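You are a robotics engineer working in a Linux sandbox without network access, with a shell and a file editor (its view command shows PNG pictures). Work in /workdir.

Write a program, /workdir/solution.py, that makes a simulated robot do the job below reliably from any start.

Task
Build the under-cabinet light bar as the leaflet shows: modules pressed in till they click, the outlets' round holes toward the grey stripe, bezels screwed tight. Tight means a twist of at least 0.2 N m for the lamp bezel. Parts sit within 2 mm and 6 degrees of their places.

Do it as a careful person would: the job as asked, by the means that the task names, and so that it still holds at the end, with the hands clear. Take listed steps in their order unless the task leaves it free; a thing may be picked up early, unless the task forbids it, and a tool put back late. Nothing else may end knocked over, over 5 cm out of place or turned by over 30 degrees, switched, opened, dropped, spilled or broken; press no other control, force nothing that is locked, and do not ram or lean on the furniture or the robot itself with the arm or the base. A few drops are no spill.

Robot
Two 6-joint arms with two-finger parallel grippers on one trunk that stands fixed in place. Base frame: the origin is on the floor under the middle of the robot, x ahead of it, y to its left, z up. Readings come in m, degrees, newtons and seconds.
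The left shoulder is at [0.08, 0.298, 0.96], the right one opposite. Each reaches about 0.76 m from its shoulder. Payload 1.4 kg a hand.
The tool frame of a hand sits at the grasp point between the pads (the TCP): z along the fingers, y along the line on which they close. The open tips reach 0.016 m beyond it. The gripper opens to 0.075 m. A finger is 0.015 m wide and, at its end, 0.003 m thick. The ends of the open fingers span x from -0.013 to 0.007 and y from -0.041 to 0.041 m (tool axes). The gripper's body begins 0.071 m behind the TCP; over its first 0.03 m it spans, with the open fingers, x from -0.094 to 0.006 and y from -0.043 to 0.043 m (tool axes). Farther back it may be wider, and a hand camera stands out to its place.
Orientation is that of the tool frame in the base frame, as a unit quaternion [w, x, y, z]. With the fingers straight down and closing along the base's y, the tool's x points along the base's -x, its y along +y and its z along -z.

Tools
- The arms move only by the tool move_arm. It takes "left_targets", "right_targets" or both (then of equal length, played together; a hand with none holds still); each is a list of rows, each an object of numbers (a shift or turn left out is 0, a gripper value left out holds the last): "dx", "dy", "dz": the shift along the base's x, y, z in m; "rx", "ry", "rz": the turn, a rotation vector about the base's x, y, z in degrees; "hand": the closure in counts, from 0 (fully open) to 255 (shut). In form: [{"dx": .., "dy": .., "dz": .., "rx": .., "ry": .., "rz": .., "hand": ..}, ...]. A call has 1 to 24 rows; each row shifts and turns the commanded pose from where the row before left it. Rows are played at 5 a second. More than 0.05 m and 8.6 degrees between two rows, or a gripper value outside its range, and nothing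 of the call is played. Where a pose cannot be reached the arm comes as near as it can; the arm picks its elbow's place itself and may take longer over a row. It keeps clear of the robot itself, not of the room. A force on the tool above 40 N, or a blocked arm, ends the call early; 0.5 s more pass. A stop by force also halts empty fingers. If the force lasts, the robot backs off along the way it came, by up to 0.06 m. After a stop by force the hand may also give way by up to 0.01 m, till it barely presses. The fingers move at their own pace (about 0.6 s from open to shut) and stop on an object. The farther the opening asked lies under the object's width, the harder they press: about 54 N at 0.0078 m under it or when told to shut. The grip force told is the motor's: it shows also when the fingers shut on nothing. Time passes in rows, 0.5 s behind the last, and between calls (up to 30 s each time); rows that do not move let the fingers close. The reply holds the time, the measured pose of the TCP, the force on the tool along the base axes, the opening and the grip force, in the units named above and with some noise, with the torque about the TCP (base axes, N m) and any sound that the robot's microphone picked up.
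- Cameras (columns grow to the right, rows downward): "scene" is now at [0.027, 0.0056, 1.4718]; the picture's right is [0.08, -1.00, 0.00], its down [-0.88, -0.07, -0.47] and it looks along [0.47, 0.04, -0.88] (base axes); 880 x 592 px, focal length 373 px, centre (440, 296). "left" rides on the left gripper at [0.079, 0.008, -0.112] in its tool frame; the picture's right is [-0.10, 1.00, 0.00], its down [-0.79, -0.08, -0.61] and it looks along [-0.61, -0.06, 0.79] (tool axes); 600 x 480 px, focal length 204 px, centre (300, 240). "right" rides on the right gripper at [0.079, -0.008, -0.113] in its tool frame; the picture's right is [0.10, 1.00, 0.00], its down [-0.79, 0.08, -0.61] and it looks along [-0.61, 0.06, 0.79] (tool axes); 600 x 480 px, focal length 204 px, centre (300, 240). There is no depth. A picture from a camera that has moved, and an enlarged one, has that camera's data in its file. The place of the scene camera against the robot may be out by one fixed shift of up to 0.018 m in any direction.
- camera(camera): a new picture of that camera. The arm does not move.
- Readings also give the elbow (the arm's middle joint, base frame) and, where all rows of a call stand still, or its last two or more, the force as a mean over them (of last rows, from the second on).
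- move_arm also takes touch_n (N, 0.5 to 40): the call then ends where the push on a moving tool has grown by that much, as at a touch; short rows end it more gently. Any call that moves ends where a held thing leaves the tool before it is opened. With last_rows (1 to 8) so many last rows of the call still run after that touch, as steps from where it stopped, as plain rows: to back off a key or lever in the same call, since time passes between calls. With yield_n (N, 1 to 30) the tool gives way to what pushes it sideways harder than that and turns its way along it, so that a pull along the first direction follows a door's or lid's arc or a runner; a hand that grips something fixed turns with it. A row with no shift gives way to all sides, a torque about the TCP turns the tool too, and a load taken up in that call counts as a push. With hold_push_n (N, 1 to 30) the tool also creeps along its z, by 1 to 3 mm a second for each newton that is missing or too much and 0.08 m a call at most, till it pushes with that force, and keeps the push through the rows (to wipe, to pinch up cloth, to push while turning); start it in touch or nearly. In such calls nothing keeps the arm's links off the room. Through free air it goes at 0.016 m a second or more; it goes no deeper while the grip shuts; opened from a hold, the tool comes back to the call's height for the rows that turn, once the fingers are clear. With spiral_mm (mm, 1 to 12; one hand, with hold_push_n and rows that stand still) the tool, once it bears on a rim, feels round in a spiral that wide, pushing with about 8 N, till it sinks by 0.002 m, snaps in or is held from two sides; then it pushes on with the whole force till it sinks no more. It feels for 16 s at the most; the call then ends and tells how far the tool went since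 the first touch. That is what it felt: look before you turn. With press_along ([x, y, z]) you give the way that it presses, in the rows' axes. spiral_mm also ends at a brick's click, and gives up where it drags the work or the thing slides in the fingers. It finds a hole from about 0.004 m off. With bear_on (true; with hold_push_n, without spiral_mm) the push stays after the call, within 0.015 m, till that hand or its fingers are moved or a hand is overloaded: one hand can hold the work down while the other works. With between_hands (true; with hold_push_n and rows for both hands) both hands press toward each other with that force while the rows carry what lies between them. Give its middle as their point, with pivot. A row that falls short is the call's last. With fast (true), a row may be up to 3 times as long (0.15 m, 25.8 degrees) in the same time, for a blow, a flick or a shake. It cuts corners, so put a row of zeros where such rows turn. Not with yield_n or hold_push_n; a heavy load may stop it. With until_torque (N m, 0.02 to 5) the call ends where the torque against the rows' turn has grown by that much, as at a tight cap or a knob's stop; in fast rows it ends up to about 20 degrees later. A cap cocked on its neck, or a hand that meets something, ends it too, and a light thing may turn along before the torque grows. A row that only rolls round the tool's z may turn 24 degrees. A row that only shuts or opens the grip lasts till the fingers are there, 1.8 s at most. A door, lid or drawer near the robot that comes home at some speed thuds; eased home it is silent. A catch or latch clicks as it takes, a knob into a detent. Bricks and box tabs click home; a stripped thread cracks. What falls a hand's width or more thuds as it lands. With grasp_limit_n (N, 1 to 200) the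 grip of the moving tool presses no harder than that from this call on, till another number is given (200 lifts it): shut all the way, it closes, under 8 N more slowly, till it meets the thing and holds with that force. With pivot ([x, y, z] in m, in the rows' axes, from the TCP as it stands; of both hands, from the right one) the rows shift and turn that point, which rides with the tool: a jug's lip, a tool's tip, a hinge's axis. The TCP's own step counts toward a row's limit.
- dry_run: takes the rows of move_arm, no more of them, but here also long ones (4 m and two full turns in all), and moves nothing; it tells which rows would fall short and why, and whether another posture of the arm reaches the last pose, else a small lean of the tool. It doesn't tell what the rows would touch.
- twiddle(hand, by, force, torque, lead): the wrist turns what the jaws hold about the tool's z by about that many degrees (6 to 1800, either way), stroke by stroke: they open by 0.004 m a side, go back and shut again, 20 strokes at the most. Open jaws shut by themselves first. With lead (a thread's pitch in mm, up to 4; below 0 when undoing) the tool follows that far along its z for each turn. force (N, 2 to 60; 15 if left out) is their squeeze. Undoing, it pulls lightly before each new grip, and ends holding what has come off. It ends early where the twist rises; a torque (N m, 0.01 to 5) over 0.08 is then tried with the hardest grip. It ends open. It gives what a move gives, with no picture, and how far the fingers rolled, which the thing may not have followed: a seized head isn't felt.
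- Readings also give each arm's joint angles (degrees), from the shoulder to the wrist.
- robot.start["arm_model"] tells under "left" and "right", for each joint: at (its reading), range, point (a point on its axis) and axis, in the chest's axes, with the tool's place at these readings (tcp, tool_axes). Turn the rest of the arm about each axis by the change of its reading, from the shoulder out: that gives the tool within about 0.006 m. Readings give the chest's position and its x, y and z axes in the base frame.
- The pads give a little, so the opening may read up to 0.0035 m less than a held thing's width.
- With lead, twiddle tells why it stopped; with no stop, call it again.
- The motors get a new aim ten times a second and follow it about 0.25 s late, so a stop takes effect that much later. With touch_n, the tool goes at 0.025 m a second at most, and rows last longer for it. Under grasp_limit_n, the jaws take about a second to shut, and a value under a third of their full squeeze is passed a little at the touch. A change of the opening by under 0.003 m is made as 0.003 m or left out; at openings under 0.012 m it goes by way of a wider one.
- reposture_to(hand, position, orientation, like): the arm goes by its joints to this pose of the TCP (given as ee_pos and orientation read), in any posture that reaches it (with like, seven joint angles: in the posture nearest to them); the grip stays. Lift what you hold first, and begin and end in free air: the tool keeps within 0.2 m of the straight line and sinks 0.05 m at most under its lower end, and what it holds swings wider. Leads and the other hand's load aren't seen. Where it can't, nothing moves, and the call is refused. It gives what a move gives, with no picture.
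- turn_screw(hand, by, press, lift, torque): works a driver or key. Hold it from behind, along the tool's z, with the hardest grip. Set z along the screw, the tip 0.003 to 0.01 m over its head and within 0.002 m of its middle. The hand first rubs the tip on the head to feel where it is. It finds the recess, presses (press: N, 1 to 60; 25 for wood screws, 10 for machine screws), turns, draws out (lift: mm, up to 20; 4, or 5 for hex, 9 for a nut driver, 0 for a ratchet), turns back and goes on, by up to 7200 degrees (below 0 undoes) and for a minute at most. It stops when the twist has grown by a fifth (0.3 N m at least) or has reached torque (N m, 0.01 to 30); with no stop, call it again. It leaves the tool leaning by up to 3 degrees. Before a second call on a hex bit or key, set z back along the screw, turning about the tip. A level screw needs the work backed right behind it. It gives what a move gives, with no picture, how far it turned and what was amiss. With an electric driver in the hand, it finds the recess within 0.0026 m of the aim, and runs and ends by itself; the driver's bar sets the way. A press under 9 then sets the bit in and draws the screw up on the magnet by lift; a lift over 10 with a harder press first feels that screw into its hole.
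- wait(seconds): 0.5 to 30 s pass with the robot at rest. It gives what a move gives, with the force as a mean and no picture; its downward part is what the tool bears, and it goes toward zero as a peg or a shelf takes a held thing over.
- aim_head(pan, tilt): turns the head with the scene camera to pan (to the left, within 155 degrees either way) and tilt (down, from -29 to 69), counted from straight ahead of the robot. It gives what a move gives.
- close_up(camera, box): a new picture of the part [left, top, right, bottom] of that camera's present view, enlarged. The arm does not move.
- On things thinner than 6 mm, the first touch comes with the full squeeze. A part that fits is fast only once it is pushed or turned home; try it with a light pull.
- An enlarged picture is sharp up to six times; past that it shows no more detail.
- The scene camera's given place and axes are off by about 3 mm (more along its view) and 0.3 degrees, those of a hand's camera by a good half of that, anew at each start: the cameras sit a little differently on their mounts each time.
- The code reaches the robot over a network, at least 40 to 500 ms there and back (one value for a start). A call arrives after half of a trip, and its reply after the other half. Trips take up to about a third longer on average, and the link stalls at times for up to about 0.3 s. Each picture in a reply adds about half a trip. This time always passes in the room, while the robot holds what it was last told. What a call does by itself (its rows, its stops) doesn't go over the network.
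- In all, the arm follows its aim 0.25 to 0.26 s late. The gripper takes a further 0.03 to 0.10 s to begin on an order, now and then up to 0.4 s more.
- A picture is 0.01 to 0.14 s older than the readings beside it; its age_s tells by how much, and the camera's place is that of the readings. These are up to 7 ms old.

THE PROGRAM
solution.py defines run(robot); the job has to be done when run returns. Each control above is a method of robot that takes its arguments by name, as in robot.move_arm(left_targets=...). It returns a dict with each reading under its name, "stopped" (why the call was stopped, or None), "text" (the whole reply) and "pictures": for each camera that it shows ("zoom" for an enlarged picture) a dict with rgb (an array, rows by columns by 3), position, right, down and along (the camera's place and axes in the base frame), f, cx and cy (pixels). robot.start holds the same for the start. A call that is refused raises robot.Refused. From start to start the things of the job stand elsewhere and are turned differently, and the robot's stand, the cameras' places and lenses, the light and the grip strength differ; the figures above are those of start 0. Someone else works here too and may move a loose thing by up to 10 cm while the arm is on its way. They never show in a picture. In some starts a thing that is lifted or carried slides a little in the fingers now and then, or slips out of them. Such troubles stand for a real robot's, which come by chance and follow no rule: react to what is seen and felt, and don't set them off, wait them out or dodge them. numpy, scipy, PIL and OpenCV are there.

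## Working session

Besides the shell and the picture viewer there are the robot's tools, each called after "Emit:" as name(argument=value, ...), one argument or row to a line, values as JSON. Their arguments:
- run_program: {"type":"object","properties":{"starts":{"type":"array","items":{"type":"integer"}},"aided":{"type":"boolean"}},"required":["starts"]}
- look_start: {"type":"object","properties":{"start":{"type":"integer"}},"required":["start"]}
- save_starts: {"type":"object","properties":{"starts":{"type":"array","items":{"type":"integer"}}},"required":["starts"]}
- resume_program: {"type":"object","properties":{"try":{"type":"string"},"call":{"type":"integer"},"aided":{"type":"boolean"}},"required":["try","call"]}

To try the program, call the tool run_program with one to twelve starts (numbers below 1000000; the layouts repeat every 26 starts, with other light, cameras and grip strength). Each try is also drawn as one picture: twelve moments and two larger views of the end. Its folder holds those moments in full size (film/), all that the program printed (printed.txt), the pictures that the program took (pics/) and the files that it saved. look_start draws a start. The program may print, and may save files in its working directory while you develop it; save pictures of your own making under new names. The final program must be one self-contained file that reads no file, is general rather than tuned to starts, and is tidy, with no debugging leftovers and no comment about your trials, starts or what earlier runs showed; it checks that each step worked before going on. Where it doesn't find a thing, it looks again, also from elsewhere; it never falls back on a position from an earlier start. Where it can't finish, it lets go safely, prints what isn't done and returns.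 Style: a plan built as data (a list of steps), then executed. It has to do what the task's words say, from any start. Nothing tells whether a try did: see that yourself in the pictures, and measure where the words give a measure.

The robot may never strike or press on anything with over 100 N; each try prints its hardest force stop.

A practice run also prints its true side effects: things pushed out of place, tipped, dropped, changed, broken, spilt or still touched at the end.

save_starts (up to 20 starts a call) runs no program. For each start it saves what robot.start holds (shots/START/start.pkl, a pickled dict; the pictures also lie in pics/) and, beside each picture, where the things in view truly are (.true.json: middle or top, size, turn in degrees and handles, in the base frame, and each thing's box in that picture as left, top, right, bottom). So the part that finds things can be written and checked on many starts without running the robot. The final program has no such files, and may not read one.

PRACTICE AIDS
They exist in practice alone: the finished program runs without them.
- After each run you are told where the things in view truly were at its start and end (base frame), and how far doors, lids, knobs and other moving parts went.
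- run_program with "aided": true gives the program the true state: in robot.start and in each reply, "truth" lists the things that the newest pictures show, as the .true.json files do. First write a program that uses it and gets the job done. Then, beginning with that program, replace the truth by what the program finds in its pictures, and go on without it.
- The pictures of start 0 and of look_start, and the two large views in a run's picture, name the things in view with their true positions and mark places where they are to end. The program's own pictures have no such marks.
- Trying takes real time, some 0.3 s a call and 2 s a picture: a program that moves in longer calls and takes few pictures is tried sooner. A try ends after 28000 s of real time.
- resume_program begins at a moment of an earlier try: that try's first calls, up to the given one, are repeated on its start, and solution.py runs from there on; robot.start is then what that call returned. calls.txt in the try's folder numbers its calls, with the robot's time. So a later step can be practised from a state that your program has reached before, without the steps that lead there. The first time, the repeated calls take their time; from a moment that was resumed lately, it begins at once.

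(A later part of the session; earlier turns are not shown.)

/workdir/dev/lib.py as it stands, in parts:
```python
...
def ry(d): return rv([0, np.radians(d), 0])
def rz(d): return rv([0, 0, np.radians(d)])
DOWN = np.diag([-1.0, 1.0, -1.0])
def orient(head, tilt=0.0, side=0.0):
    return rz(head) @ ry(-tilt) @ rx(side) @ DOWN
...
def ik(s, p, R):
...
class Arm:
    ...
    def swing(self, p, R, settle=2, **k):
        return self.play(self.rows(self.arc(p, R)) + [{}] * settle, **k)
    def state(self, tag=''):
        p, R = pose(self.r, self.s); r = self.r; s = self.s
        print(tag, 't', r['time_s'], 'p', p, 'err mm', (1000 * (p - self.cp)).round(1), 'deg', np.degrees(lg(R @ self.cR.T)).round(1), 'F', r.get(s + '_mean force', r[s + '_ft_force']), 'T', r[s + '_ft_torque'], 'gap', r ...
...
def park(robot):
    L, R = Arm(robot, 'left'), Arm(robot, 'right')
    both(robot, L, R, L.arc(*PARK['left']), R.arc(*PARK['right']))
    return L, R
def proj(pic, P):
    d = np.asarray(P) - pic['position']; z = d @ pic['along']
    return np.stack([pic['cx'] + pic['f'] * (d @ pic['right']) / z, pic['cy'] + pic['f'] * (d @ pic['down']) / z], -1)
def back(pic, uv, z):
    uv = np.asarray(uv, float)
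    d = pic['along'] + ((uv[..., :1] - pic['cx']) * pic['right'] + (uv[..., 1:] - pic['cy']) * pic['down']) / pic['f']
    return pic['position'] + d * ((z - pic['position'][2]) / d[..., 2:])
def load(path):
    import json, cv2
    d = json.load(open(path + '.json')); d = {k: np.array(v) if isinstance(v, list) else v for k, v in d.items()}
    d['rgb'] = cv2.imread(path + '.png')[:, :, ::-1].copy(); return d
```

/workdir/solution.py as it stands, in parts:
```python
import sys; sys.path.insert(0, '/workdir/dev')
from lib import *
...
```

Emit:
run_program(
  starts=[0,1,2,3,4,5,6,7,8,9,10,11],
)

```text
start 0: the program ran to its end; ended at 5 s after 7 calls; force stops 0; side effects: none; picture: runs/005_start0/film.png
truly, at the start (base frame, m): reflector middle [0.64, 0.439, 0.746], turned 83.0 degrees; frosted lens middle [0.233, -0.004, 0.746], turned -53.0 degrees; reflector middle [0.545, 0.397, 0.746], turned 177.0 degrees; frosted lens middle [0.401, 0.008, 0.746], turned 61.0 degrees; reflector middle [0.423, -0.074, 0.746], turned 30.0 degrees; frosted lens middle [0.473, -0.243, 0.746], turned -138.0 degrees; end cover middle [0.666, -0.216, 0.755], turned 18.0 degrees; end cover middle [0.319, 0.384, 0.755], turned -103.0 degrees; lamp module middle [0.428, 0.439, 0.75], turned 69.0 degrees; lamp bezel middle [0.645, 0.313, 0.759], turned -62.0 degrees; lamp module middle [0.445, 0.112, 0.75], turned 93.0 degrees; lamp bezel middle [0.359, 0.244, 0.759], turned 144.0 degrees; lamp module middle [0.641, 0.231, 0.75], turned 41.0 degrees; lamp bezel middle [0.645, 0.058, 0.759], turned -21.0 degrees; outlet module middle [0.569, -0.187, 0.756], turned -15.0 degrees; outlet module middle [0.433, -0.147, 0.756], turned -127.0 degrees
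truly, at the end (base frame, m): reflector middle [0.64, 0.439, 0.746], turned 83.0 degrees; frosted lens middle [0.233, -0.004, 0.746], turned -53.0 degrees; reflector middle [0.545, 0.397, 0.746], turned 177.0 degrees; frosted lens middle [0.401, 0.008, 0.746], turned 61.0 degrees; reflector middle [0.423, -0.074, 0.746], turned 30.0 degrees; frosted lens middle [0.473, -0.243, 0.746], turned -138.0 degrees; end cover middle [0.666, -0.216, 0.755], turned 18.0 degrees; end cover middle [0.319, 0.384, 0.755], turned -103.0 degrees; lamp module middle [0.428, 0.439, 0.75], turned 69.0 degrees; lamp bezel middle [0.645, 0.313, 0.759], turned -62.0 degrees; lamp module middle [0.445, 0.112, 0.75], turned 93.0 degrees; lamp bezel middle [0.359, 0.244, 0.759], turned 144.0 degrees; lamp module middle [0.641, 0.231, 0.75], turned 41.0 degrees; lamp bezel middle [0.645, 0.058, 0.759], turned -21.0 degrees; outlet module middle [0.569, -0.187, 0.756], turned -15.0 degrees; outlet module middle [0.433, -0.147, 0.756], turned -127.0 degrees
[230, 193, 454, 308] 3.93 times; it has an f, cx and cy of its own
[430, 200, 656, 320] 3.89 times; it has an f, cx and cy of its own
[166, 276, 448, 448] 3.12 times; it has an f, cx and cy of its own
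[415, 287, 701, 466] 3.08 times; it has an f, cx and cy of its own

start 1: the program ran to its end; ended at 9 s after 7 calls; force stops 0; side effects: none; picture: runs/005_start1/film.png
truly, at the start (base frame, m): reflector middle [0.427, 0.264, 0.746], turned -72.0 degrees; frosted lens middle [0.337, -0.138, 0.746], turned -119.0 degrees; reflector middle [0.622, 0.212, 0.746], turned 98.0 degrees; frosted lens middle [0.317, -0.206, 0.746], turned -95.0 degrees; reflector middle [0.581, -0.207, 0.746], turned 59.0 degrees; frosted lens middle [0.415, -0.195, 0.746], turned -36.0 degrees; end cover middle [0.312, 0.017, 0.755], turned 107.0 degrees; end cover middle [0.637, 0.263, 0.755], turned 91.0 degrees; lamp module middle [0.361, -0.04, 0.75], turned -91.0 degrees; lamp bezel middle [0.629, 0.144, 0.759], turned 2.0 degrees; lamp module middle [0.384, 0.101, 0.75], turned -170.0 degrees; lamp bezel middle [0.342, 0.264, 0.759], turned 133.0 degrees; lamp module middle [0.493, 0.352, 0.75], turned 146.0 degrees; lamp bezel middle [0.596, 0.388, 0.759], turned 149.0 degrees; outlet module middle [0.428, 0.032, 0.756], turned -33.0 degrees; outlet module middle [0.663, -0.23, 0.756], turned 78.0 degrees
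truly, at the end (base frame, m): reflector middle [0.427, 0.264, 0.746], turned -72.0 degrees; frosted lens middle [0.337, -0.138, 0.746], turned -119.0 degrees; reflector middle [0.622, 0.212, 0.746], turned 98.0 degrees; frosted lens middle [0.317, -0.206, 0.746], turned -95.0 degrees; reflector middle [0.581, -0.207, 0.746], turned 59.0 degrees; frosted lens middle [0.415, -0.195, 0.746], turned -36.0 degrees; end cover middle [0.312, 0.017, 0.755], turned 107.0 degrees; end cover middle [0.637, 0.263, 0.755], turned 91.0 degrees; lamp module middle [0.361, -0.04, 0.75], turned -91.0 degrees; lamp bezel middle [0.629, 0.144, 0.759], turned 2.0 degrees; lamp module middle [0.384, 0.101, 0.75], turned -170.0 degrees; lamp bezel middle [0.342, 0.264, 0.759], turned 133.0 degrees; lamp module middle [0.493, 0.352, 0.75], turned 146.0 degrees; lamp bezel middle [0.596, 0.388, 0.759], turned 149.0 degrees; outlet module middle [0.428, 0.032, 0.756], turned -33.0 degrees; outlet module middle [0.663, -0.23, 0.756], turned 78.0 degrees
[253, 203, 453, 306] 4.40 times; it has an f, cx and cy of its own
[431, 210, 633, 316] 4.36 times; it has an f, cx and cy of its own
[196, 277, 447, 431] 3.51 times; it has an f, cx and cy of its own
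[418, 287, 673, 447] 3.45 times; it has an f, cx and cy of its own

start 2: the program ran to its end; ended at 6 s after 7 calls; force stops 0; side effects: none; picture: runs/005_start2/film.png
truly, at the start (base frame, m): reflector middle [0.409, 0.112, 0.746], turned 146.0 degrees; frosted lens middle [0.334, 0.121, 0.746], turned 175.0 degrees; reflector middle [0.348, 0.378, 0.746], turned -11.0 degrees; frosted lens middle [0.689, -0.333, 0.746], turned -129.0 degrees; reflector middle [0.635, -0.1, 0.746], turned -156.0 degrees; frosted lens middle [0.526, -0.29, 0.746], turned 104.0 degrees; end cover middle [0.352, -0.298, 0.755], turned 178.0 degrees; end cover middle [0.609, 0.316, 0.755], turned -180.0 degrees; lamp module middle [0.296, 0.295, 0.75], turned -118.0 degrees; lamp bezel middle [0.64, 0.16, 0.759], turned 173.0 degrees; lamp module middle [0.439, 0.259, 0.75], turned -12.0 degrees; lamp bezel middle [0.302, 0.031, 0.759], turned 91.0 degrees; lamp module middle [0.478, 0.332, 0.75], turned 26.0 degrees; lamp bezel middle [0.629, 0.018, 0.759], turned -9.0 degrees; outlet module middle [0.411, -0.03, 0.756], turned -103.0 degrees; outlet module middle [0.636, -0.192, 0.756], turned 151.0 degrees
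truly, at the end (base frame, m): reflector middle [0.409, 0.112, 0.746], turned 146.0 degrees; frosted lens middle [0.334, 0.121, 0.746], turned 175.0 degrees; reflector middle [0.348, 0.378, 0.746], turned -11.0 degrees; frosted lens middle [0.689, -0.333, 0.746], turned -129.0 degrees; reflector middle [0.635, -0.1, 0.746], turned -156.0 degrees; frosted lens middle [0.526, -0.29, 0.746], turned 104.0 degrees; end cover middle [0.352, -0.298, 0.755], turned 178.0 degrees; end cover middle [0.609, 0.316, 0.755], turned -180.0 degrees; lamp module middle [0.296, 0.295, 0.75], turned -118.0 degrees; lamp bezel middle [0.64, 0.16, 0.759], turned 173.0 degrees; lamp module middle [0.439, 0.259, 0.75], turned -12.0 degrees; lamp bezel middle [0.302, 0.031, 0.759], turned 91.0 degrees; lamp module middle [0.478, 0.332, 0.75], turned 26.0 degrees; lamp bezel middle [0.629, 0.018, 0.759], turned -9.0 degrees; outlet module middle [0.411, -0.03, 0.756], turned -103.0 degrees; outlet module middle [0.636, -0.192, 0.756], turned 151.0 degrees
[187, 170, 457, 310] 3.26 times; it has an f, cx and cy of its own
[428, 180, 701, 324] 3.22 times; it has an f, cx and cy of its own
[110, 271, 450, 478] 2.59 times; it has an f, cx and cy of its own
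[410, 284, 756, 500] 2.54 times; it has an f, cx and cy of its own

start 3: the program ran to its end; ended at 5 s after 7 calls; force stops 0; side effects: none; picture: runs/005_start3/film.png
truly, at the start (base frame, m): reflector middle [0.326, 0.199, 0.746], turned -28.0 degrees; frosted lens middle [0.515, -0.163, 0.746], turned -66.0 degrees; reflector middle [0.281, -0.154, 0.746], turned 102.0 degrees; frosted lens middle [0.418, -0.102, 0.746], turned -95.0 degrees; reflector middle [0.288, -0.066, 0.746], turned 165.0 degrees; frosted lens middle [0.384, -0.006, 0.746], turned -54.0 degrees; end cover middle [0.674, -0.1, 0.755], turned -44.0 degrees; end cover middle [0.427, 0.155, 0.755], turned -34.0 degrees; lamp module middle [0.357, 0.448, 0.75], turned 51.0 degrees; lamp bezel middle [0.637, 0.429, 0.759], turned 12.0 degrees; lamp module middle [0.548, 0.448, 0.75], turned -91.0 degrees; lamp bezel middle [0.394, 0.348, 0.759], turned 88.0 degrees; lamp module middle [0.406, 0.263, 0.75], turned -116.0 degrees; lamp bezel middle [0.335, 0.091, 0.759], turned -28.0 degrees; outlet module middle [0.458, -0.239, 0.756], turned -113.0 degrees; outlet module middle [0.623, 0.207, 0.756], turned 171.0 degrees
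truly, at the end (base frame, m): reflector middle [0.326, 0.199, 0.746], turned -28.0 degrees; frosted lens middle [0.515, -0.163, 0.746], turned -66.0 degrees; reflector middle [0.281, -0.154, 0.746], turned 102.0 degrees; frosted lens middle [0.418, -0.102, 0.746], turned -95.0 degrees; reflector middle [0.288, -0.066, 0.746], turned 165.0 degrees; frosted lens middle [0.384, -0.006, 0.746], turned -54.0 degrees; end cover middle [0.674, -0.1, 0.755], turned -44.0 degrees; end cover middle [0.427, 0.155, 0.755], turned -34.0 degrees; lamp module middle [0.357, 0.448, 0.75], turned 51.0 degrees; lamp bezel middle [0.637, 0.429, 0.759], turned 12.0 degrees; lamp module middle [0.548, 0.448, 0.75], turned -91.0 degrees; lamp bezel middle [0.394, 0.348, 0.759], turned 88.0 degrees; lamp module middle [0.406, 0.263, 0.75], turned -116.0 degrees; lamp bezel middle [0.335, 0.091, 0.759], turned -28.0 degrees; outlet module middle [0.458, -0.239, 0.756], turned -113.0 degrees; outlet module middle [0.623, 0.207, 0.756], turned 171.0 degrees
[188, 171, 458, 310] 3.26 times; it has an f, cx and cy of its own
[428, 180, 702, 325] 3.21 times; it has an f, cx and cy of its own
[110, 271, 451, 479] 2.58 times; it has an f, cx and cy of its own
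[410, 285, 756, 502] 2.54 times; it has an f, cx and cy of its own

start 4: the program ran to its end; ended at 7 s after 7 calls; force stops 0; side effects: none; picture: runs/005_start4/film.png
truly, at the start (base frame, m): reflector middle [0.435, 0.034, 0.746], turned 171.0 degrees; frosted lens middle [0.427, -0.122, 0.746], turned 31.0 degrees; reflector middle [0.366, -0.248, 0.746], turned -160.0 degrees; frosted lens middle [0.403, -0.051, 0.746], turned -96.0 degrees; reflector middle [0.304, -0.167, 0.746], turned 159.0 degrees; frosted lens middle [0.373, -0.315, 0.746], turned -118.0 degrees; end cover middle [0.285, -0.262, 0.755], turned 1.0 degrees; end cover middle [0.35, 0.21, 0.755], turned 95.0 degrees; lamp module middle [0.463, 0.288, 0.75], turned 57.0 degrees; lamp bezel middle [0.347, 0.05, 0.759], turned 43.0 degrees; lamp module middle [0.252, 0.023, 0.75], turned 166.0 degrees; lamp bezel middle [0.614, 0.285, 0.759], turned -55.0 degrees; lamp module middle [0.341, -0.1, 0.75], turned 111.0 degrees; lamp bezel middle [0.627, -0.025, 0.759], turned -78.0 degrees; outlet module middle [0.628, -0.111, 0.756], turned 75.0 degrees; outlet module middle [0.665, -0.276, 0.756], turned 9.0 degrees
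truly, at the end (base frame, m): reflector middle [0.435, 0.034, 0.746], turned 171.0 degrees; frosted lens middle [0.427, -0.122, 0.746], turned 31.0 degrees; reflector middle [0.366, -0.248, 0.746], turned -160.0 degrees; frosted lens middle [0.403, -0.051, 0.746], turned -96.0 degrees; reflector middle [0.304, -0.167, 0.746], turned 159.0 degrees; frosted lens middle [0.373, -0.315, 0.746], turned -118.0 degrees; end cover middle [0.285, -0.262, 0.755], turned 1.0 degrees; end cover middle [0.35, 0.21, 0.755], turned 95.0 degrees; lamp module middle [0.463, 0.288, 0.75], turned 57.0 degrees; lamp bezel middle [0.347, 0.05, 0.759], turned 43.0 degrees; lamp module middle [0.252, 0.023, 0.75], turned 166.0 degrees; lamp bezel middle [0.614, 0.285, 0.759], turned -55.0 degrees; lamp module middle [0.341, -0.1, 0.75], turned 111.0 degrees; lamp bezel middle [0.627, -0.025, 0.759], turned -78.0 degrees; outlet module middle [0.628, -0.111, 0.756], turned 75.0 degrees; outlet module middle [0.665, -0.276, 0.756], turned 9.0 degrees
[255, 204, 452, 305] 4.47 times; it has an f, cx and cy of its own
[431, 211, 630, 316] 4.42 times; it has an f, cx and cy of its own
[199, 277, 447, 429] 3.55 times; it has an f, cx and cy of its own
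[418, 287, 670, 445] 3.49 times; it has an f, cx and cy of its own

start 5: the program ran to its end; ended at 4 s after 7 calls; force stops 0; side effects: none; picture: runs/005_start5/film.png
truly, at the start (base frame, m): reflector middle [0.624, 0.109, 0.746], turned 134.0 degrees; frosted lens middle [0.768, -0.358, 0.746], turned 172.0 degrees; reflector middle [0.406, -0.002, 0.746], turned -128.0 degrees; frosted lens middle [0.377, -0.22, 0.746], turned -110.0 degrees; reflector middle [0.434, -0.151, 0.746], turned -90.0 degrees; frosted lens middle [0.647, -0.235, 0.746], turned -17.0 degrees; end cover middle [0.453, -0.385, 0.755], turned 8.0 degrees; end cover middle [0.579, 0.23, 0.755], turned 1.0 degrees; lamp module middle [0.328, 0.066, 0.75], turned -13.0 degrees; lamp bezel middle [0.731, 0.17, 0.759], turned 31.0 degrees; lamp module middle [0.451, -0.098, 0.75], turned -174.0 degrees; lamp bezel middle [0.623, -0.026, 0.759], turned -93.0 degrees; lamp module middle [0.305, 0.159, 0.75], turned -36.0 degrees; lamp bezel middle [0.633, -0.144, 0.759], turned -80.0 degrees; outlet module middle [0.357, -0.135, 0.756], turned 27.0 degrees; outlet module middle [0.649, -0.328, 0.756], turned 18.0 degrees
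truly, at the end (base frame, m): reflector middle [0.624, 0.109, 0.746], turned 134.0 degrees; frosted lens middle [0.768, -0.358, 0.746], turned 172.0 degrees; reflector middle [0.406, -0.002, 0.746], turned -128.0 degrees; frosted lens middle [0.377, -0.22, 0.746], turned -110.0 degrees; reflector middle [0.434, -0.151, 0.746], turned -90.0 degrees; frosted lens middle [0.647, -0.235, 0.746], turned -17.0 degrees; end cover middle [0.453, -0.385, 0.755], turned 8.0 degrees; end cover middle [0.579, 0.23, 0.755], turned 1.0 degrees; lamp module middle [0.328, 0.066, 0.75], turned -13.0 degrees; lamp bezel middle [0.731, 0.17, 0.759], turned 31.0 degrees; lamp module middle [0.451, -0.098, 0.75], turned -174.0 degrees; lamp bezel middle [0.623, -0.026, 0.759], turned -93.0 degrees; lamp module middle [0.305, 0.159, 0.75], turned -36.0 degrees; lamp bezel middle [0.633, -0.144, 0.759], turned -80.0 degrees; outlet module middle [0.357, -0.135, 0.756], turned 27.0 degrees; outlet module middle [0.649, -0.328, 0.756], turned 18.0 degrees
[221, 186, 456, 307] 3.75 times; it has an f, cx and cy of its own
[430, 194, 667, 320] 3.71 times; it has an f, cx and cy of its own
[153, 273, 449, 454] 2.97 times; it has an f, cx and cy of its own
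[414, 285, 714, 473] 2.93 times; it has an f, cx and cy of its own

start 6: the program ran to its end; ended at 6 s after 7 calls; force stops 0; side effects: none; picture: runs/005_start6/film.png
truly, at the start (base frame, m): reflector middle [0.355, 0.156, 0.746], turned 138.0 degrees; frosted lens middle [0.565, -0.238, 0.746], turned -150.0 degrees; reflector middle [0.336, -0.002, 0.746], turned -99.0 degrees; frosted lens middle [0.304, 0.084, 0.746], turned 94.0 degrees; reflector middle [0.265, -0.239, 0.746], turned -69.0 degrees; frosted lens middle [0.427, -0.003, 0.746], turned -47.0 degrees; end cover middle [0.662, -0.097, 0.755], turned 155.0 degrees; end cover middle [0.24, 0.252, 0.755], turned 30.0 degrees; lamp module middle [0.4, 0.371, 0.75], turned 112.0 degrees; lamp bezel middle [0.63, 0.309, 0.759], turned -22.0 degrees; lamp module middle [0.433, 0.269, 0.75], turned -172.0 degrees; lamp bezel middle [0.533, 0.387, 0.759], turned 91.0 degrees; lamp module middle [0.429, 0.137, 0.75], turned 18.0 degrees; lamp bezel middle [0.637, 0.079, 0.759], turned -77.0 degrees; outlet module middle [0.634, 0.181, 0.756], turned 24.0 degrees; outlet module middle [0.628, -0.009, 0.756], turned 27.0 degrees
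truly, at the end (base frame, m): reflector middle [0.355, 0.156, 0.746], turned 138.0 degrees; frosted lens middle [0.565, -0.238, 0.746], turned -150.0 degrees; reflector middle [0.336, -0.002, 0.746], turned -99.0 degrees; frosted lens middle [0.304, 0.084, 0.746], turned 94.0 degrees; reflector middle [0.265, -0.239, 0.746], turned -69.0 degrees; frosted lens middle [0.427, -0.003, 0.746], turned -47.0 degrees; end cover middle [0.662, -0.097, 0.755], turned 155.0 degrees; end cover middle [0.24, 0.252, 0.755], turned 30.0 degrees; lamp module middle [0.4, 0.371, 0.75], turned 112.0 degrees; lamp bezel middle [0.63, 0.309, 0.759], turned -22.0 degrees; lamp module middle [0.433, 0.269, 0.75], turned -172.0 degrees; lamp bezel middle [0.533, 0.387, 0.759], turned 91.0 degrees; lamp module middle [0.429, 0.137, 0.75], turned 18.0 degrees; lamp bezel middle [0.637, 0.079, 0.759], turned -77.0 degrees; outlet module middle [0.634, 0.181, 0.756], turned 24.0 degrees; outlet module middle [0.628, -0.009, 0.756], turned 27.0 degrees
[200, 177, 457, 310] 3.42 times; it has an f, cx and cy of its own
[429, 186, 689, 324] 3.38 times; it has an f, cx and cy of its own
[126, 272, 450, 470] 2.72 times; it has an f, cx and cy of its own
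[412, 285, 741, 492] 2.67 times; it has an f, cx and cy of its own

start 7: the program ran to its end; ended at 5 s after 7 calls; force stops 0; side effects: none; picture: runs/005_start7/film.png
truly, at the start (base frame, m): reflector middle [0.476, 0.081, 0.746], turned 25.0 degrees; frosted lens middle [0.349, -0.135, 0.746], turned 8.0 degrees; reflector middle [0.425, -0.113, 0.746], turned 3.0 degrees; frosted lens middle [0.497, -0.157, 0.746], turned 99.0 degrees; reflector middle [0.428, 0.189, 0.746], turned 104.0 degrees; frosted lens middle [0.362, -0.262, 0.746], turned 127.0 degrees; end cover middle [0.452, -0.385, 0.755], turned 106.0 degrees; end cover middle [0.704, 0.297, 0.755], turned -39.0 degrees; lamp module middle [0.324, 0.057, 0.75], turned -15.0 degrees; lamp bezel middle [0.329, 0.22, 0.759], turned 154.0 degrees; lamp module middle [0.365, -0.021, 0.75], turned -160.0 degrees; lamp bezel middle [0.701, 0.186, 0.759], turned -90.0 degrees; lamp module middle [0.542, 0.246, 0.75], turned 14.0 degrees; lamp bezel middle [0.686, -0.021, 0.759], turned 90.0 degrees; outlet module middle [0.464, -0.043, 0.756], turned -128.0 degrees; outlet module middle [0.694, -0.31, 0.756], turned -16.0 degrees
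truly, at the end (base frame, m): reflector middle [0.476, 0.081, 0.746], turned 25.0 degrees; frosted lens middle [0.349, -0.135, 0.746], turned 8.0 degrees; reflector middle [0.425, -0.113, 0.746], turned 3.0 degrees; frosted lens middle [0.497, -0.157, 0.746], turned 99.0 degrees; reflector middle [0.428, 0.189, 0.746], turned 104.0 degrees; frosted lens middle [0.362, -0.262, 0.746], turned 127.0 degrees; end cover middle [0.452, -0.385, 0.755], turned 106.0 degrees; end cover middle [0.704, 0.297, 0.755], turned -39.0 degrees; lamp module middle [0.324, 0.057, 0.75], turned -15.0 degrees; lamp bezel middle [0.329, 0.22, 0.759], turned 154.0 degrees; lamp module middle [0.365, -0.021, 0.75], turned -160.0 degrees; lamp bezel middle [0.701, 0.186, 0.759], turned -90.0 degrees; lamp module middle [0.542, 0.246, 0.75], turned 14.0 degrees; lamp bezel middle [0.686, -0.021, 0.759], turned 90.0 degrees; outlet module middle [0.464, -0.043, 0.756], turned -128.0 degrees; outlet module middle [0.694, -0.31, 0.756], turned -16.0 degrees
[239, 196, 454, 307] 4.09 times; it has an f, cx and cy of its own
[430, 204, 647, 318] 4.06 times; it has an f, cx and cy of its own
[178, 276, 448, 441] 3.26 times; it has an f, cx and cy of its own
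[416, 287, 691, 459] 3.20 times; it has an f, cx and cy of its own

start 8: the program ran to its end; ended at 5 s after 7 calls; force stops 0; side effects: none; picture: runs/005_start8/film.png
truly, at the start (base frame, m): reflector middle [0.668, 0.25, 0.746], turned -131.0 degrees; frosted lens middle [0.642, -0.305, 0.746], turned -177.0 degrees; reflector middle [0.374, 0.147, 0.746], turned 82.0 degrees; frosted lens middle [0.395, -0.029, 0.746], turned -177.0 degrees; reflector middle [0.437, 0.223, 0.746], turned 96.0 degrees; frosted lens middle [0.453, -0.214, 0.746], turned -43.0 degrees; end cover middle [0.686, -0.187, 0.755], turned -167.0 degrees; end cover middle [0.486, 0.315, 0.755], turned 42.0 degrees; lamp module middle [0.371, 0.076, 0.75], turned 92.0 degrees; lamp bezel middle [0.611, 0.329, 0.759], turned 11.0 degrees; lamp module middle [0.312, 0.25, 0.75], turned 32.0 degrees; lamp bezel middle [0.687, -0.052, 0.759], turned 136.0 degrees; lamp module middle [0.467, 0.055, 0.75], turned 76.0 degrees; lamp bezel middle [0.77, 0.321, 0.759], turned -50.0 degrees; outlet module middle [0.304, -0.051, 0.756], turned 117.0 degrees; outlet module middle [0.418, -0.108, 0.756], turned -115.0 degrees
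truly, at the end (base frame, m): reflector middle [0.668, 0.25, 0.746], turned -131.0 degrees; frosted lens middle [0.642, -0.305, 0.746], turned -177.0 degrees; reflector middle [0.374, 0.147, 0.746], turned 82.0 degrees; frosted lens middle [0.395, -0.029, 0.746], turned -177.0 degrees; reflector middle [0.437, 0.223, 0.746], turned 96.0 degrees; frosted lens middle [0.453, -0.214, 0.746], turned -43.0 degrees; end cover middle [0.686, -0.187, 0.755], turned -167.0 degrees; end cover middle [0.486, 0.315, 0.755], turned 42.0 degrees; lamp module middle [0.371, 0.076, 0.75], turned 92.0 degrees; lamp bezel middle [0.611, 0.329, 0.759], turned 11.0 degrees; lamp module middle [0.312, 0.25, 0.75], turned 32.0 degrees; lamp bezel middle [0.687, -0.052, 0.759], turned 136.0 degrees; lamp module middle [0.467, 0.055, 0.75], turned 76.0 degrees; lamp bezel middle [0.77, 0.321, 0.759], turned -50.0 degrees; outlet module middle [0.304, -0.051, 0.756], turned 117.0 degrees; outlet module middle [0.418, -0.108, 0.756], turned -115.0 degrees
[225, 189, 455, 308] 3.83 times; it has an f, cx and cy of its own
[430, 197, 663, 321] 3.78 times; it has an f, cx and cy of its own
[159, 275, 449, 452] 3.03 times; it has an f, cx and cy of its own
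[415, 286, 709, 471] 2.99 times; it has an f, cx and cy of its own

start 9: the program ran to its end; ended at 4 s after 7 calls; force stops 0; side effects: none; picture: runs/005_start9/film.png
truly, at the start (base frame, m): reflector middle [0.391, 0.141, 0.746], turned 143.0 degrees; frosted lens middle [0.429, 0.036, 0.746], turned -136.0 degrees; reflector middle [0.397, 0.246, 0.746], turned -73.0 degrees; frosted lens middle [0.489, -0.202, 0.746], turned 108.0 degrees; reflector middle [0.397, -0.152, 0.746], turned -155.0 degrees; frosted lens middle [0.655, -0.244, 0.746], turned -80.0 degrees; end cover middle [0.386, -0.037, 0.755], turned -103.0 degrees; end cover middle [0.317, 0.162, 0.755], turned -17.0 degrees; lamp module middle [0.432, 0.311, 0.75], turned -164.0 degrees; lamp bezel middle [0.71, 0.353, 0.759], turned 22.0 degrees; lamp module middle [0.326, 0.429, 0.75], turned 86.0 degrees; lamp bezel middle [0.674, 0.22, 0.759], turned 75.0 degrees; lamp module middle [0.559, 0.37, 0.75], turned 173.0 degrees; lamp bezel middle [0.67, 0.034, 0.759], turned 175.0 degrees; outlet module middle [0.689, -0.154, 0.756], turned -150.0 degrees; outlet module middle [0.678, -0.07, 0.756], turned 124.0 degrees
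truly, at the end (base frame, m): reflector middle [0.391, 0.141, 0.746], turned 143.0 degrees; frosted lens middle [0.429, 0.036, 0.746], turned -136.0 degrees; reflector middle [0.397, 0.246, 0.746], turned -73.0 degrees; frosted lens middle [0.489, -0.202, 0.746], turned 108.0 degrees; reflector middle [0.397, -0.152, 0.746], turned -155.0 degrees; frosted lens middle [0.655, -0.244, 0.746], turned -80.0 degrees; end cover middle [0.386, -0.037, 0.755], turned -103.0 degrees; end cover middle [0.317, 0.162, 0.755], turned -17.0 degrees; lamp module middle [0.432, 0.311, 0.75], turned -164.0 degrees; lamp bezel middle [0.71, 0.353, 0.759], turned 22.0 degrees; lamp module middle [0.326, 0.429, 0.75], turned 86.0 degrees; lamp bezel middle [0.674, 0.22, 0.759], turned 75.0 degrees; lamp module middle [0.559, 0.37, 0.75], turned 173.0 degrees; lamp bezel middle [0.67, 0.034, 0.759], turned 175.0 degrees; outlet module middle [0.689, -0.154, 0.756], turned -150.0 degrees; outlet module middle [0.678, -0.07, 0.756], turned 124.0 degrees
[229, 191, 454, 307] 3.91 times; it has an f, cx and cy of its own
[429, 199, 657, 319] 3.86 times; it has an f, cx and cy of its own
[165, 275, 448, 447] 3.11 times; it has an f, cx and cy of its own
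[415, 286, 702, 465] 3.07 times; it has an f, cx and cy of its own

start 10: the program ran to its end; ended at 4 s after 7 calls; force stops 0; side effects: none; picture: runs/005_start10/film.png
truly, at the start (base frame, m): reflector middle [0.455, -0.077, 0.746], turned 36.0 degrees; frosted lens middle [0.679, -0.235, 0.746], turned 166.0 degrees; reflector middle [0.443, 0.024, 0.746], turned -179.0 degrees; frosted lens middle [0.376, -0.152, 0.746], turned -19.0 degrees; reflector middle [0.467, -0.24, 0.746], turned -130.0 degrees; frosted lens middle [0.458, -0.164, 0.746], turned -80.0 degrees; end cover middle [0.464, -0.347, 0.755], turned 137.0 degrees; end cover middle [0.353, 0.188, 0.755], turned -35.0 degrees; lamp module middle [0.433, 0.22, 0.75], turned -37.0 degrees; lamp bezel middle [0.764, 0.196, 0.759], turned -109.0 degrees; lamp module middle [0.328, 0.061, 0.75], turned 130.0 degrees; lamp bezel middle [0.674, 0.088, 0.759], turned -80.0 degrees; lamp module middle [0.409, 0.368, 0.75], turned 167.0 degrees; lamp bezel middle [0.679, -0.004, 0.759], turned -75.0 degrees; outlet module middle [0.687, -0.093, 0.756], turned -111.0 degrees; outlet module middle [0.477, 0.096, 0.756], turned 141.0 degrees
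truly, at the end (base frame, m): reflector middle [0.455, -0.077, 0.746], turned 36.0 degrees; frosted lens middle [0.679, -0.235, 0.746], turned 166.0 degrees; reflector middle [0.443, 0.024, 0.746], turned -179.0 degrees; frosted lens middle [0.376, -0.152, 0.746], turned -19.0 degrees; reflector middle [0.467, -0.24, 0.746], turned -130.0 degrees; frosted lens middle [0.458, -0.164, 0.746], turned -80.0 degrees; end cover middle [0.464, -0.347, 0.755], turned 137.0 degrees; end cover middle [0.353, 0.188, 0.755], turned -35.0 degrees; lamp module middle [0.433, 0.22, 0.75], turned -37.0 degrees; lamp bezel middle [0.764, 0.196, 0.759], turned -109.0 degrees; lamp module middle [0.328, 0.061, 0.75], turned 130.0 degrees; lamp bezel middle [0.674, 0.088, 0.759], turned -80.0 degrees; lamp module middle [0.409, 0.368, 0.75], turned 167.0 degrees; lamp bezel middle [0.679, -0.004, 0.759], turned -75.0 degrees; outlet module middle [0.687, -0.093, 0.756], turned -111.0 degrees; outlet module middle [0.477, 0.096, 0.756], turned 141.0 degrees
[250, 202, 453, 306] 4.34 times; it has an f, cx and cy of its own
[430, 209, 635, 317] 4.29 times; it has an f, cx and cy of its own
[192, 277, 447, 433] 3.45 times; it has an f, cx and cy of its own
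[417, 287, 677, 449] 3.39 times; it has an f, cx and cy of its own

start 11: the program ran to its end; ended at 5 s after 7 calls; force stops 0; side effects: none; picture: runs/005_start11/film.png
truly, at the start (base frame, m): reflector middle [0.317, 0.037, 0.746], turned 18.0 degrees; frosted lens middle [0.628, -0.189, 0.746], turned 37.0 degrees; reflector middle [0.437, -0.118, 0.746], turned 120.0 degrees; frosted lens middle [0.267, -0.171, 0.746], turned -97.0 degrees; reflector middle [0.362, -0.219, 0.746], turned -98.0 degrees; frosted lens middle [0.616, -0.308, 0.746], turned -143.0 degrees; end cover middle [0.732, -0.317, 0.755], turned -71.0 degrees; end cover middle [0.487, 0.261, 0.755], turned 48.0 degrees; lamp module middle [0.424, 0.027, 0.75], turned -56.0 degrees; lamp bezel middle [0.283, 0.124, 0.759], turned -77.0 degrees; lamp module middle [0.248, 0.219, 0.75], turned 18.0 degrees; lamp bezel middle [0.565, 0.257, 0.759], turned 0.0 degrees; lamp module middle [0.384, 0.126, 0.75], turned -65.0 degrees; lamp bezel middle [0.539, -0.341, 0.759], turned 8.0 degrees; outlet module middle [0.639, 0.037, 0.756], turned -63.0 degrees; outlet module middle [0.34, -0.082, 0.756], turned -164.0 degrees
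truly, at the end (base frame, m): reflector middle [0.317, 0.037, 0.746], turned 18.0 degrees; frosted lens middle [0.628, -0.189, 0.746], turned 37.0 degrees; reflector middle [0.437, -0.118, 0.746], turned 120.0 degrees; frosted lens middle [0.267, -0.171, 0.746], turned -97.0 degrees; reflector middle [0.362, -0.219, 0.746], turned -98.0 degrees; frosted lens middle [0.616, -0.308, 0.746], turned -143.0 degrees; end cover middle [0.732, -0.317, 0.755], turned -71.0 degrees; end cover middle [0.487, 0.261, 0.755], turned 48.0 degrees; lamp module middle [0.424, 0.027, 0.75], turned -56.0 degrees; lamp bezel middle [0.283, 0.124, 0.759], turned -77.0 degrees; lamp module middle [0.248, 0.219, 0.75], turned 18.0 degrees; lamp bezel middle [0.565, 0.257, 0.759], turned 0.0 degrees; lamp module middle [0.384, 0.126, 0.75], turned -65.0 degrees; lamp bezel middle [0.539, -0.341, 0.759], turned 8.0 degrees; outlet module middle [0.639, 0.037, 0.756], turned -63.0 degrees; outlet module middle [0.34, -0.082, 0.756], turned -164.0 degrees
[246, 199, 453, 306] 4.25 times; it has an f, cx and cy of its own
[431, 206, 640, 317] 4.21 times; it has an f, cx and cy of its own
[186, 276, 448, 435] 3.36 times; it has an f, cx and cy of its own
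[417, 286, 682, 453] 3.32 times; it has an f, cx and cy of its own
```

```bash
cd /workdir; ls -ld --time-style=full-iso runs/*; d=$(ls -d runs/* | tail -1); cat $d/printed.txt; ls $d/pics $d; cat $d/calls.txt
```

```text
drwxr-xr-x 4 agent agent 4096 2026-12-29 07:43:43.724464128 +0000 runs/002_start0
drwxr-xr-x 3 agent agent 4096 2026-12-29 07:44:51.128466971 +0000 runs/003_start3
drwxr-xr-x 4 agent agent 4096 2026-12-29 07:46:34.436471328 +0000 runs/004_start0
drwxr-xr-x 4 agent agent 4096 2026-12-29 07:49:11.064477935 +0000 runs/005_start0
drwxr-xr-x 4 agent agent 4096 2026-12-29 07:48:57.540477364 +0000 runs/005_start1
drwxr-xr-x 4 agent agent 4096 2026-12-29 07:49:16.264478154 +0000 runs/005_start10
drwxr-xr-x 4 agent agent 4096 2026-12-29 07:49:36.352479001 +0000 runs/005_start11
drwxr-xr-x 4 agent agent 4096 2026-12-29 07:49:11.512477954 +0000 runs/005_start2
drwxr-xr-x 4 agent agent 4096 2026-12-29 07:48:53.576477197 +0000 runs/005_start3
drwxr-xr-x 4 agent agent 4096 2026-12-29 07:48:56.912477338 +0000 runs/005_start4
drwxr-xr-x 4 agent agent 4096 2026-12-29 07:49:11.304477945 +0000 runs/005_start5
drwxr-xr-x 4 agent agent 4096 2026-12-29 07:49:26.820478599 +0000 runs/005_start6
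drwxr-xr-x 4 agent agent 4096 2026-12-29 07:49:27.904478645 +0000 runs/005_start7
drwxr-xr-x 4 agent agent 4096 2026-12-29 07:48:53.052477175 +0000 runs/005_start8
drwxr-xr-x 4 agent agent 4096 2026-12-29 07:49:28.348478664 +0000 runs/005_start9
[229, 191, 454, 307] 3.91 times; it has an f, cx and cy of its own
[429, 199, 657, 319] 3.86 times; it has an f, cx and cy of its own
[165, 275, 448, 447] 3.11 times; it has an f, cx and cy of its own
[415, 286, 702, 465] 3.07 times; it has an f, cx and cy of its own
runs/005_start9:
calls.txt
film
film.png
pics
printed.txt
solution.py

runs/005_start9/pics:
000_left.json
000_left.png
000_right.json
000_right.png
000_scene.json
000_scene.png
003_scene.json
003_scene.png
004_zoom.json
004_zoom.png
005_zoom.json
005_zoom.png
006_zoom.json
006_zoom.png
007_zoom.json
007_zoom.png
1 2.2 s move_arm
2 3.5 s aim_head
3 3.5 s camera
4 3.6 s close_up
5 3.7 s close_up
6 3.8 s close_up
7 3.9 s close_up
```

```bash
cd /workdir; cat > /tmp/m.py <<'EOF'
import sys; sys.path.insert(0,'/workdir/dev')
from lib import *
import cv2, json
def top(pics,z=0.74,res=0.001,x0=0.85,x1=0.17,y0=0.56,y1=-0.46):
    X,Y=np.meshgrid(np.arange(x0,x1,-res),np.arange(y0,y1,-res),indexing='ij')
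    P=np.dstack([X,Y,np.full_like(X,z)]); out=np.zeros(X.shape+(3,),np.uint8)
    for p in pics:
        uv=proj(p,P).astype(np.float32)-0.5
        ok=(uv[...,0]>0)&(uv[...,0]<879)&(uv[...,1]>0)&(uv[...,1]<591)
        im=cv2.remap(p['rgb'],uv[...,0],uv[...,1],cv2.INTER_LINEAR); out[ok]=im[ok]
    return out
ims=[]
for s in range(12):
    d=f'runs/005_start{s}/pics/'
    pics=[load(d+'003_scene')]+[load(d+'%03d_zoom'%i) for i in (6,7,4,5)]
    im=top(pics,res=0.00125)
    for x in json.load(open(f'shots/{s}/pics/000_scene.true.json'))['things']:
        c=x['centre']; g=back(pics[0],proj(pics[0],[c[0],c[1],x['foot_top_z'][1]]),0.74)
        cv2.circle(im,(int(round((0.56-g[1])/0.00125)),int(round((0.85-g[0])/0.00125))),2,(255,0,255),-1)
    cv2.putText(im,str(s),(10,30),0,1,(0,255,255),2)
    ims.append(im)
for k in range(3):
    a=ims[4*k:4*k+4]
    m=np.vstack([np.hstack(a[:2]),np.hstack(a[2:])])
    cv2.imwrite(f'/tmp/m{k}.png',m[:,:,::-1])
EOF
python3 /tmp/m.py
```

```text
(no output)
```

View /tmp/m1.png

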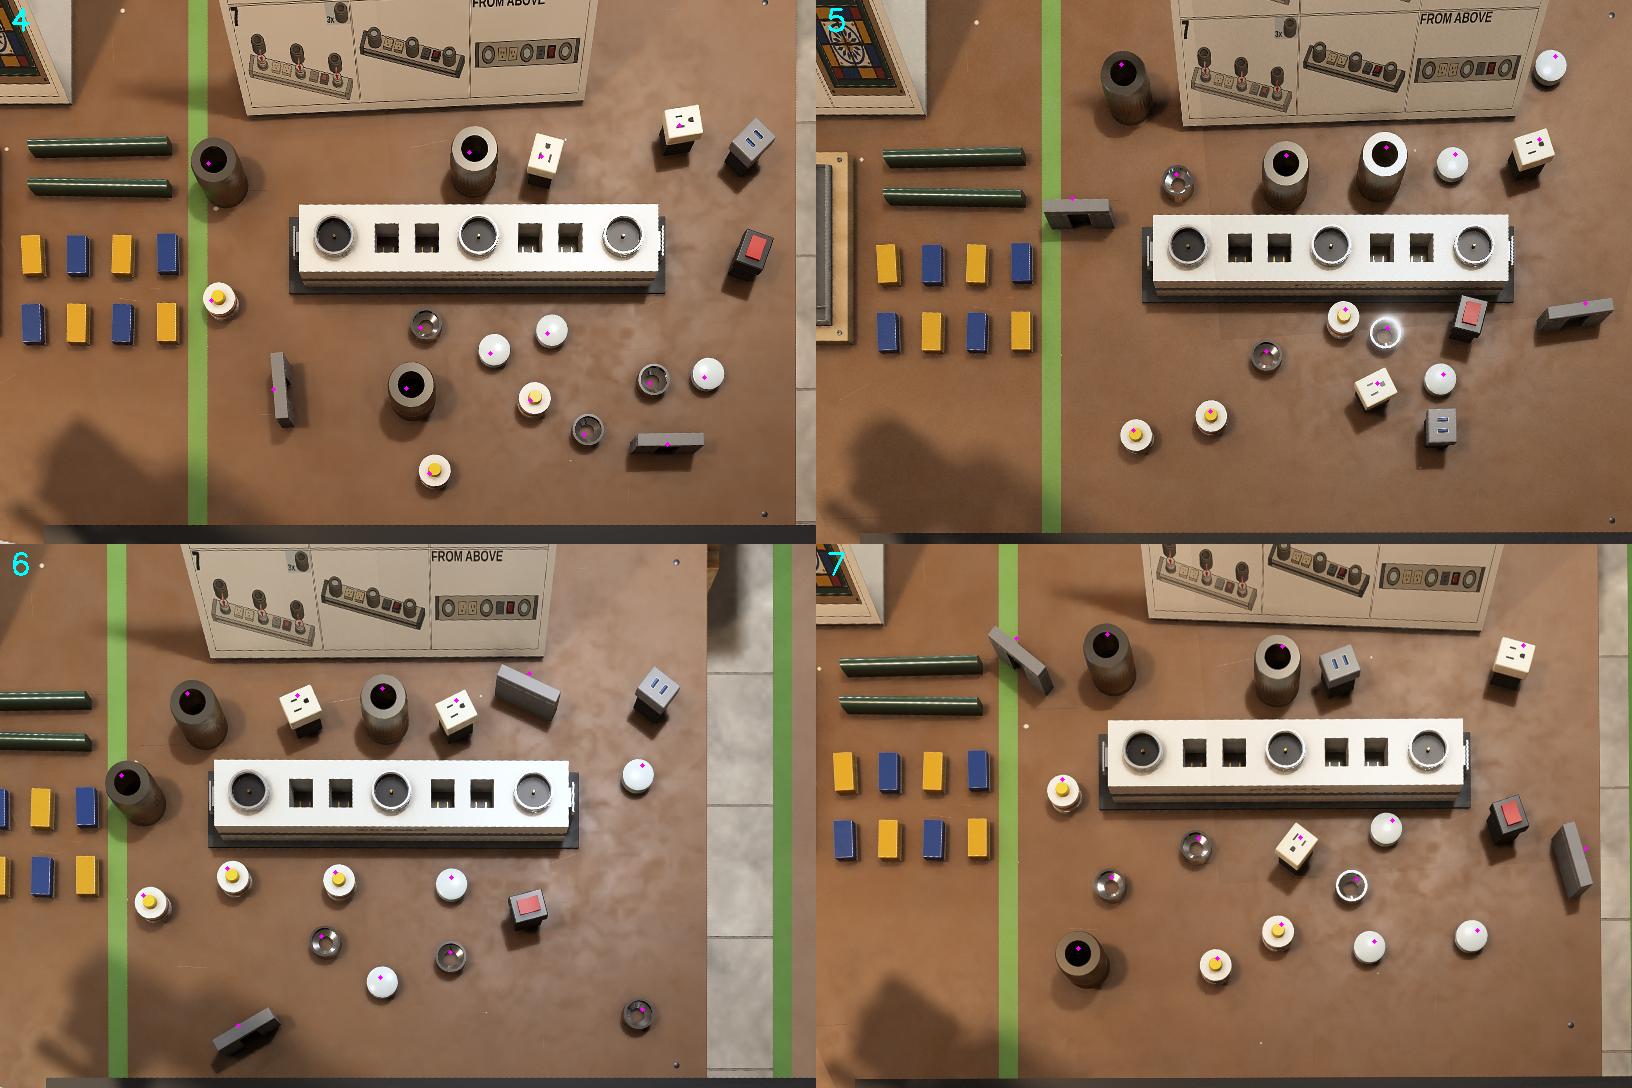

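View /tmp/m2.png

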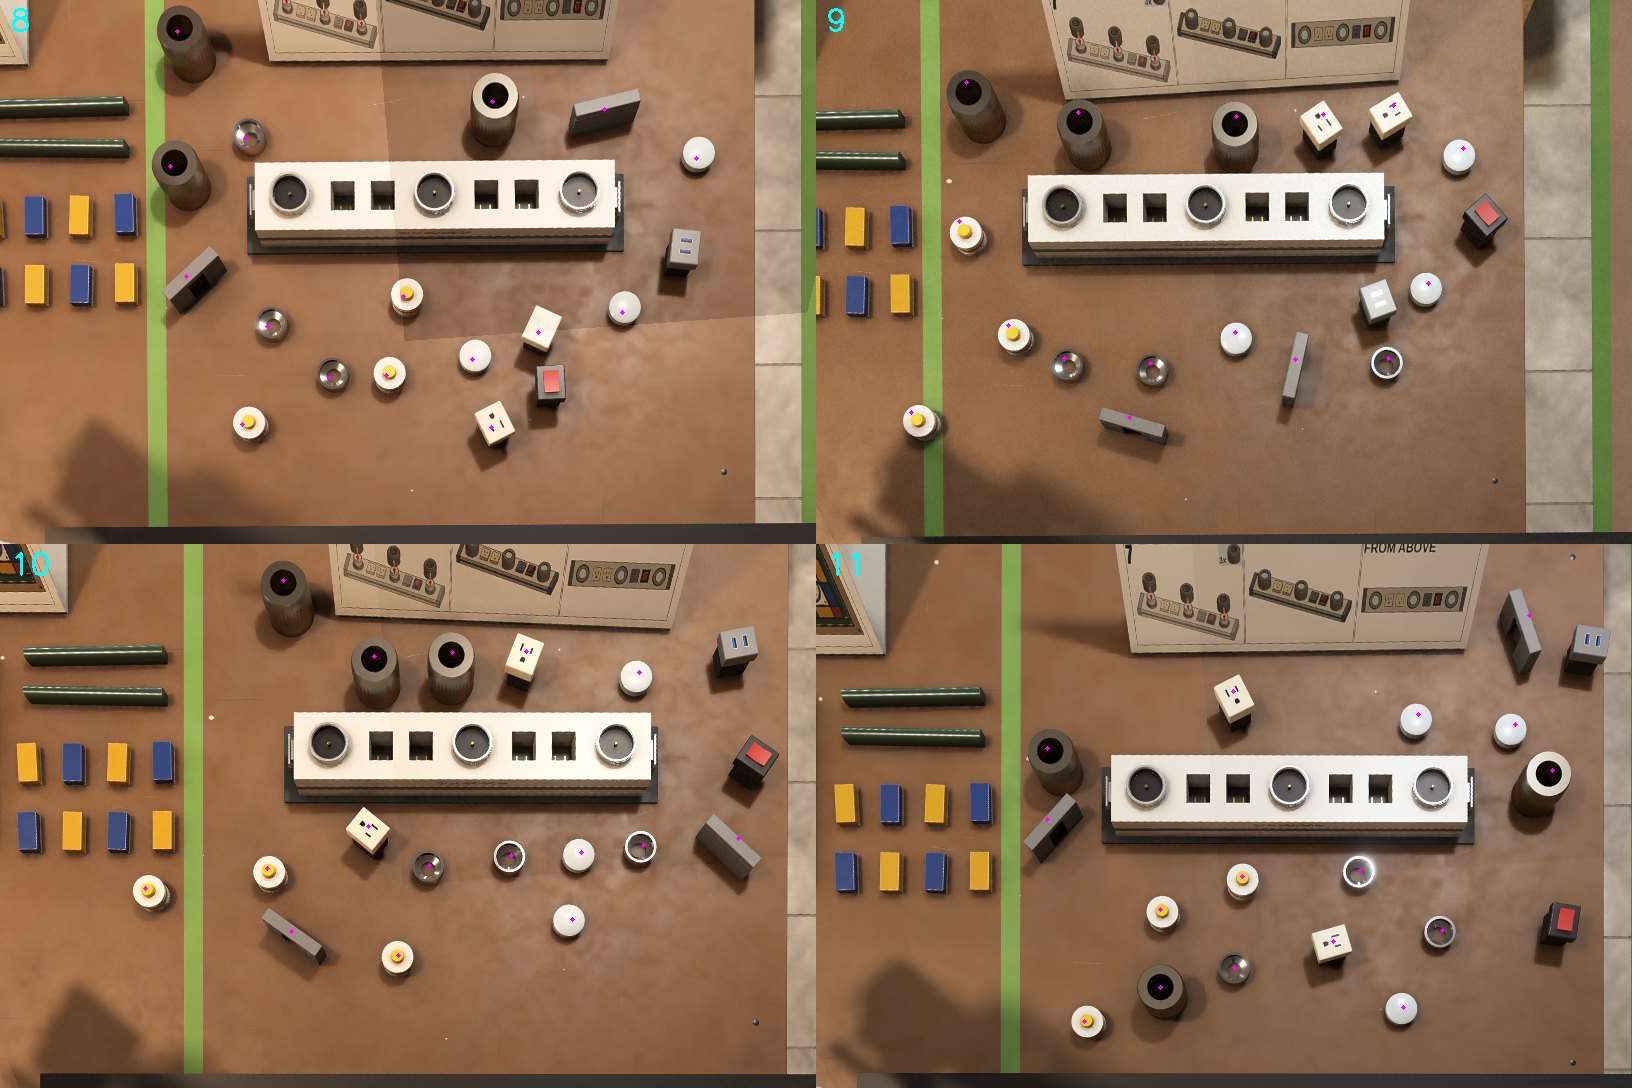

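```bash
cd /workdir; cat >> dev/lib.py <<'EOF'
def zoom_on(robot, cam, pic, P, rad=None, times=None):
    uv = proj(pic, P); h, w = pic['rgb'].shape[:2]
    if times is None:
        times = h / (2 * rad * pic['f'] / ((np.asarray(P) - pic['position']) @ pic['along']))
    a, b = w / times / 2, h / times / 2
    u = np.clip(uv[0], a, w - a); v = np.clip(uv[1], b, h - b)
    return robot.close_up(camera=cam, box=[float(u - a), float(v - b), float(u + a), float(v + b)])['pictures']['zoom']
def shot(robot, cam): return robot.camera(camera=cam)['pictures'][cam]
EOF
cat > solution.py <<'EOF'
import sys; sys.path.insert(0, '/workdir/dev')
from lib import *
import pickle
def run(robot):
    L, R = park(robot)
    log = []
    def keep(tag, A, pic): log.append((tag, {k: v for k, v in A.r.items() if k != 'pictures'}, pic))
    robot.aim_head(pan=4, tilt=56)
    pic = shot(robot, 'scene')
    for y in (0.27, 0.1, -0.07): keep('scene', L, zoom_on(robot, 'scene', pic, [0.535, y, 0.77], times=6))
    # gripper from the side, as the scene camera sees it
    Rs = np.array([[0, 0, 1], [0, 1, 0], [-1, 0, 0.]])
    for tag, p, Q in [('side', [0.45, 0.0, 1.0], rz(-45) @ ry(-75) @ DOWN @ rz(90)), ('side2', [0.45, 0.0, 1.0], rz(-45) @ ry(-75) @ DOWN @ rz(-90)), ('back', [0.45, 0.0, 1.0], rz(-45) @ ry(-75) @ DOWN)]:
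        print(ik('left', np.array(p), Q))
        L.swing(p, Q, settle=6); L.state(tag)
        pic = shot(robot, 'scene')
        keep(tag, L, zoom_on(robot, 'scene', pic, np.array(p) - 0.07 * Q[:, 2], rad=0.13))
    L.swing([0.45, 0.2, 0.93], orient(0, 10))
    for tag, p, Q in [('a', [0.52, 0.27, 0.84], orient(0, 10)), ('b', [0.53, 0.27, 0.80], orient(0, 10)), ('c', [0.53, 0.17, 0.80], orient(0, 20)), ('d', [0.53, 0.105, 0.80], orient(-20, 30)), ('e', [0.53, 0.33, 0.81], orient(-90, 0)), ('f', [0.53, 0.33, 0.81], orient(0, 10))]:
        L.swing(p, Q, settle=6); L.state(tag)
        pic = shot(robot, 'left'); keep(tag, L, pic)
        keep(tag + 'z', L, zoom_on(robot, 'left', pic, [p[0], p[1], 0.775], times=2.5))
    pickle.dump(log, open('log.pkl', 'wb'))
EOF
```

```text
(no output)
```

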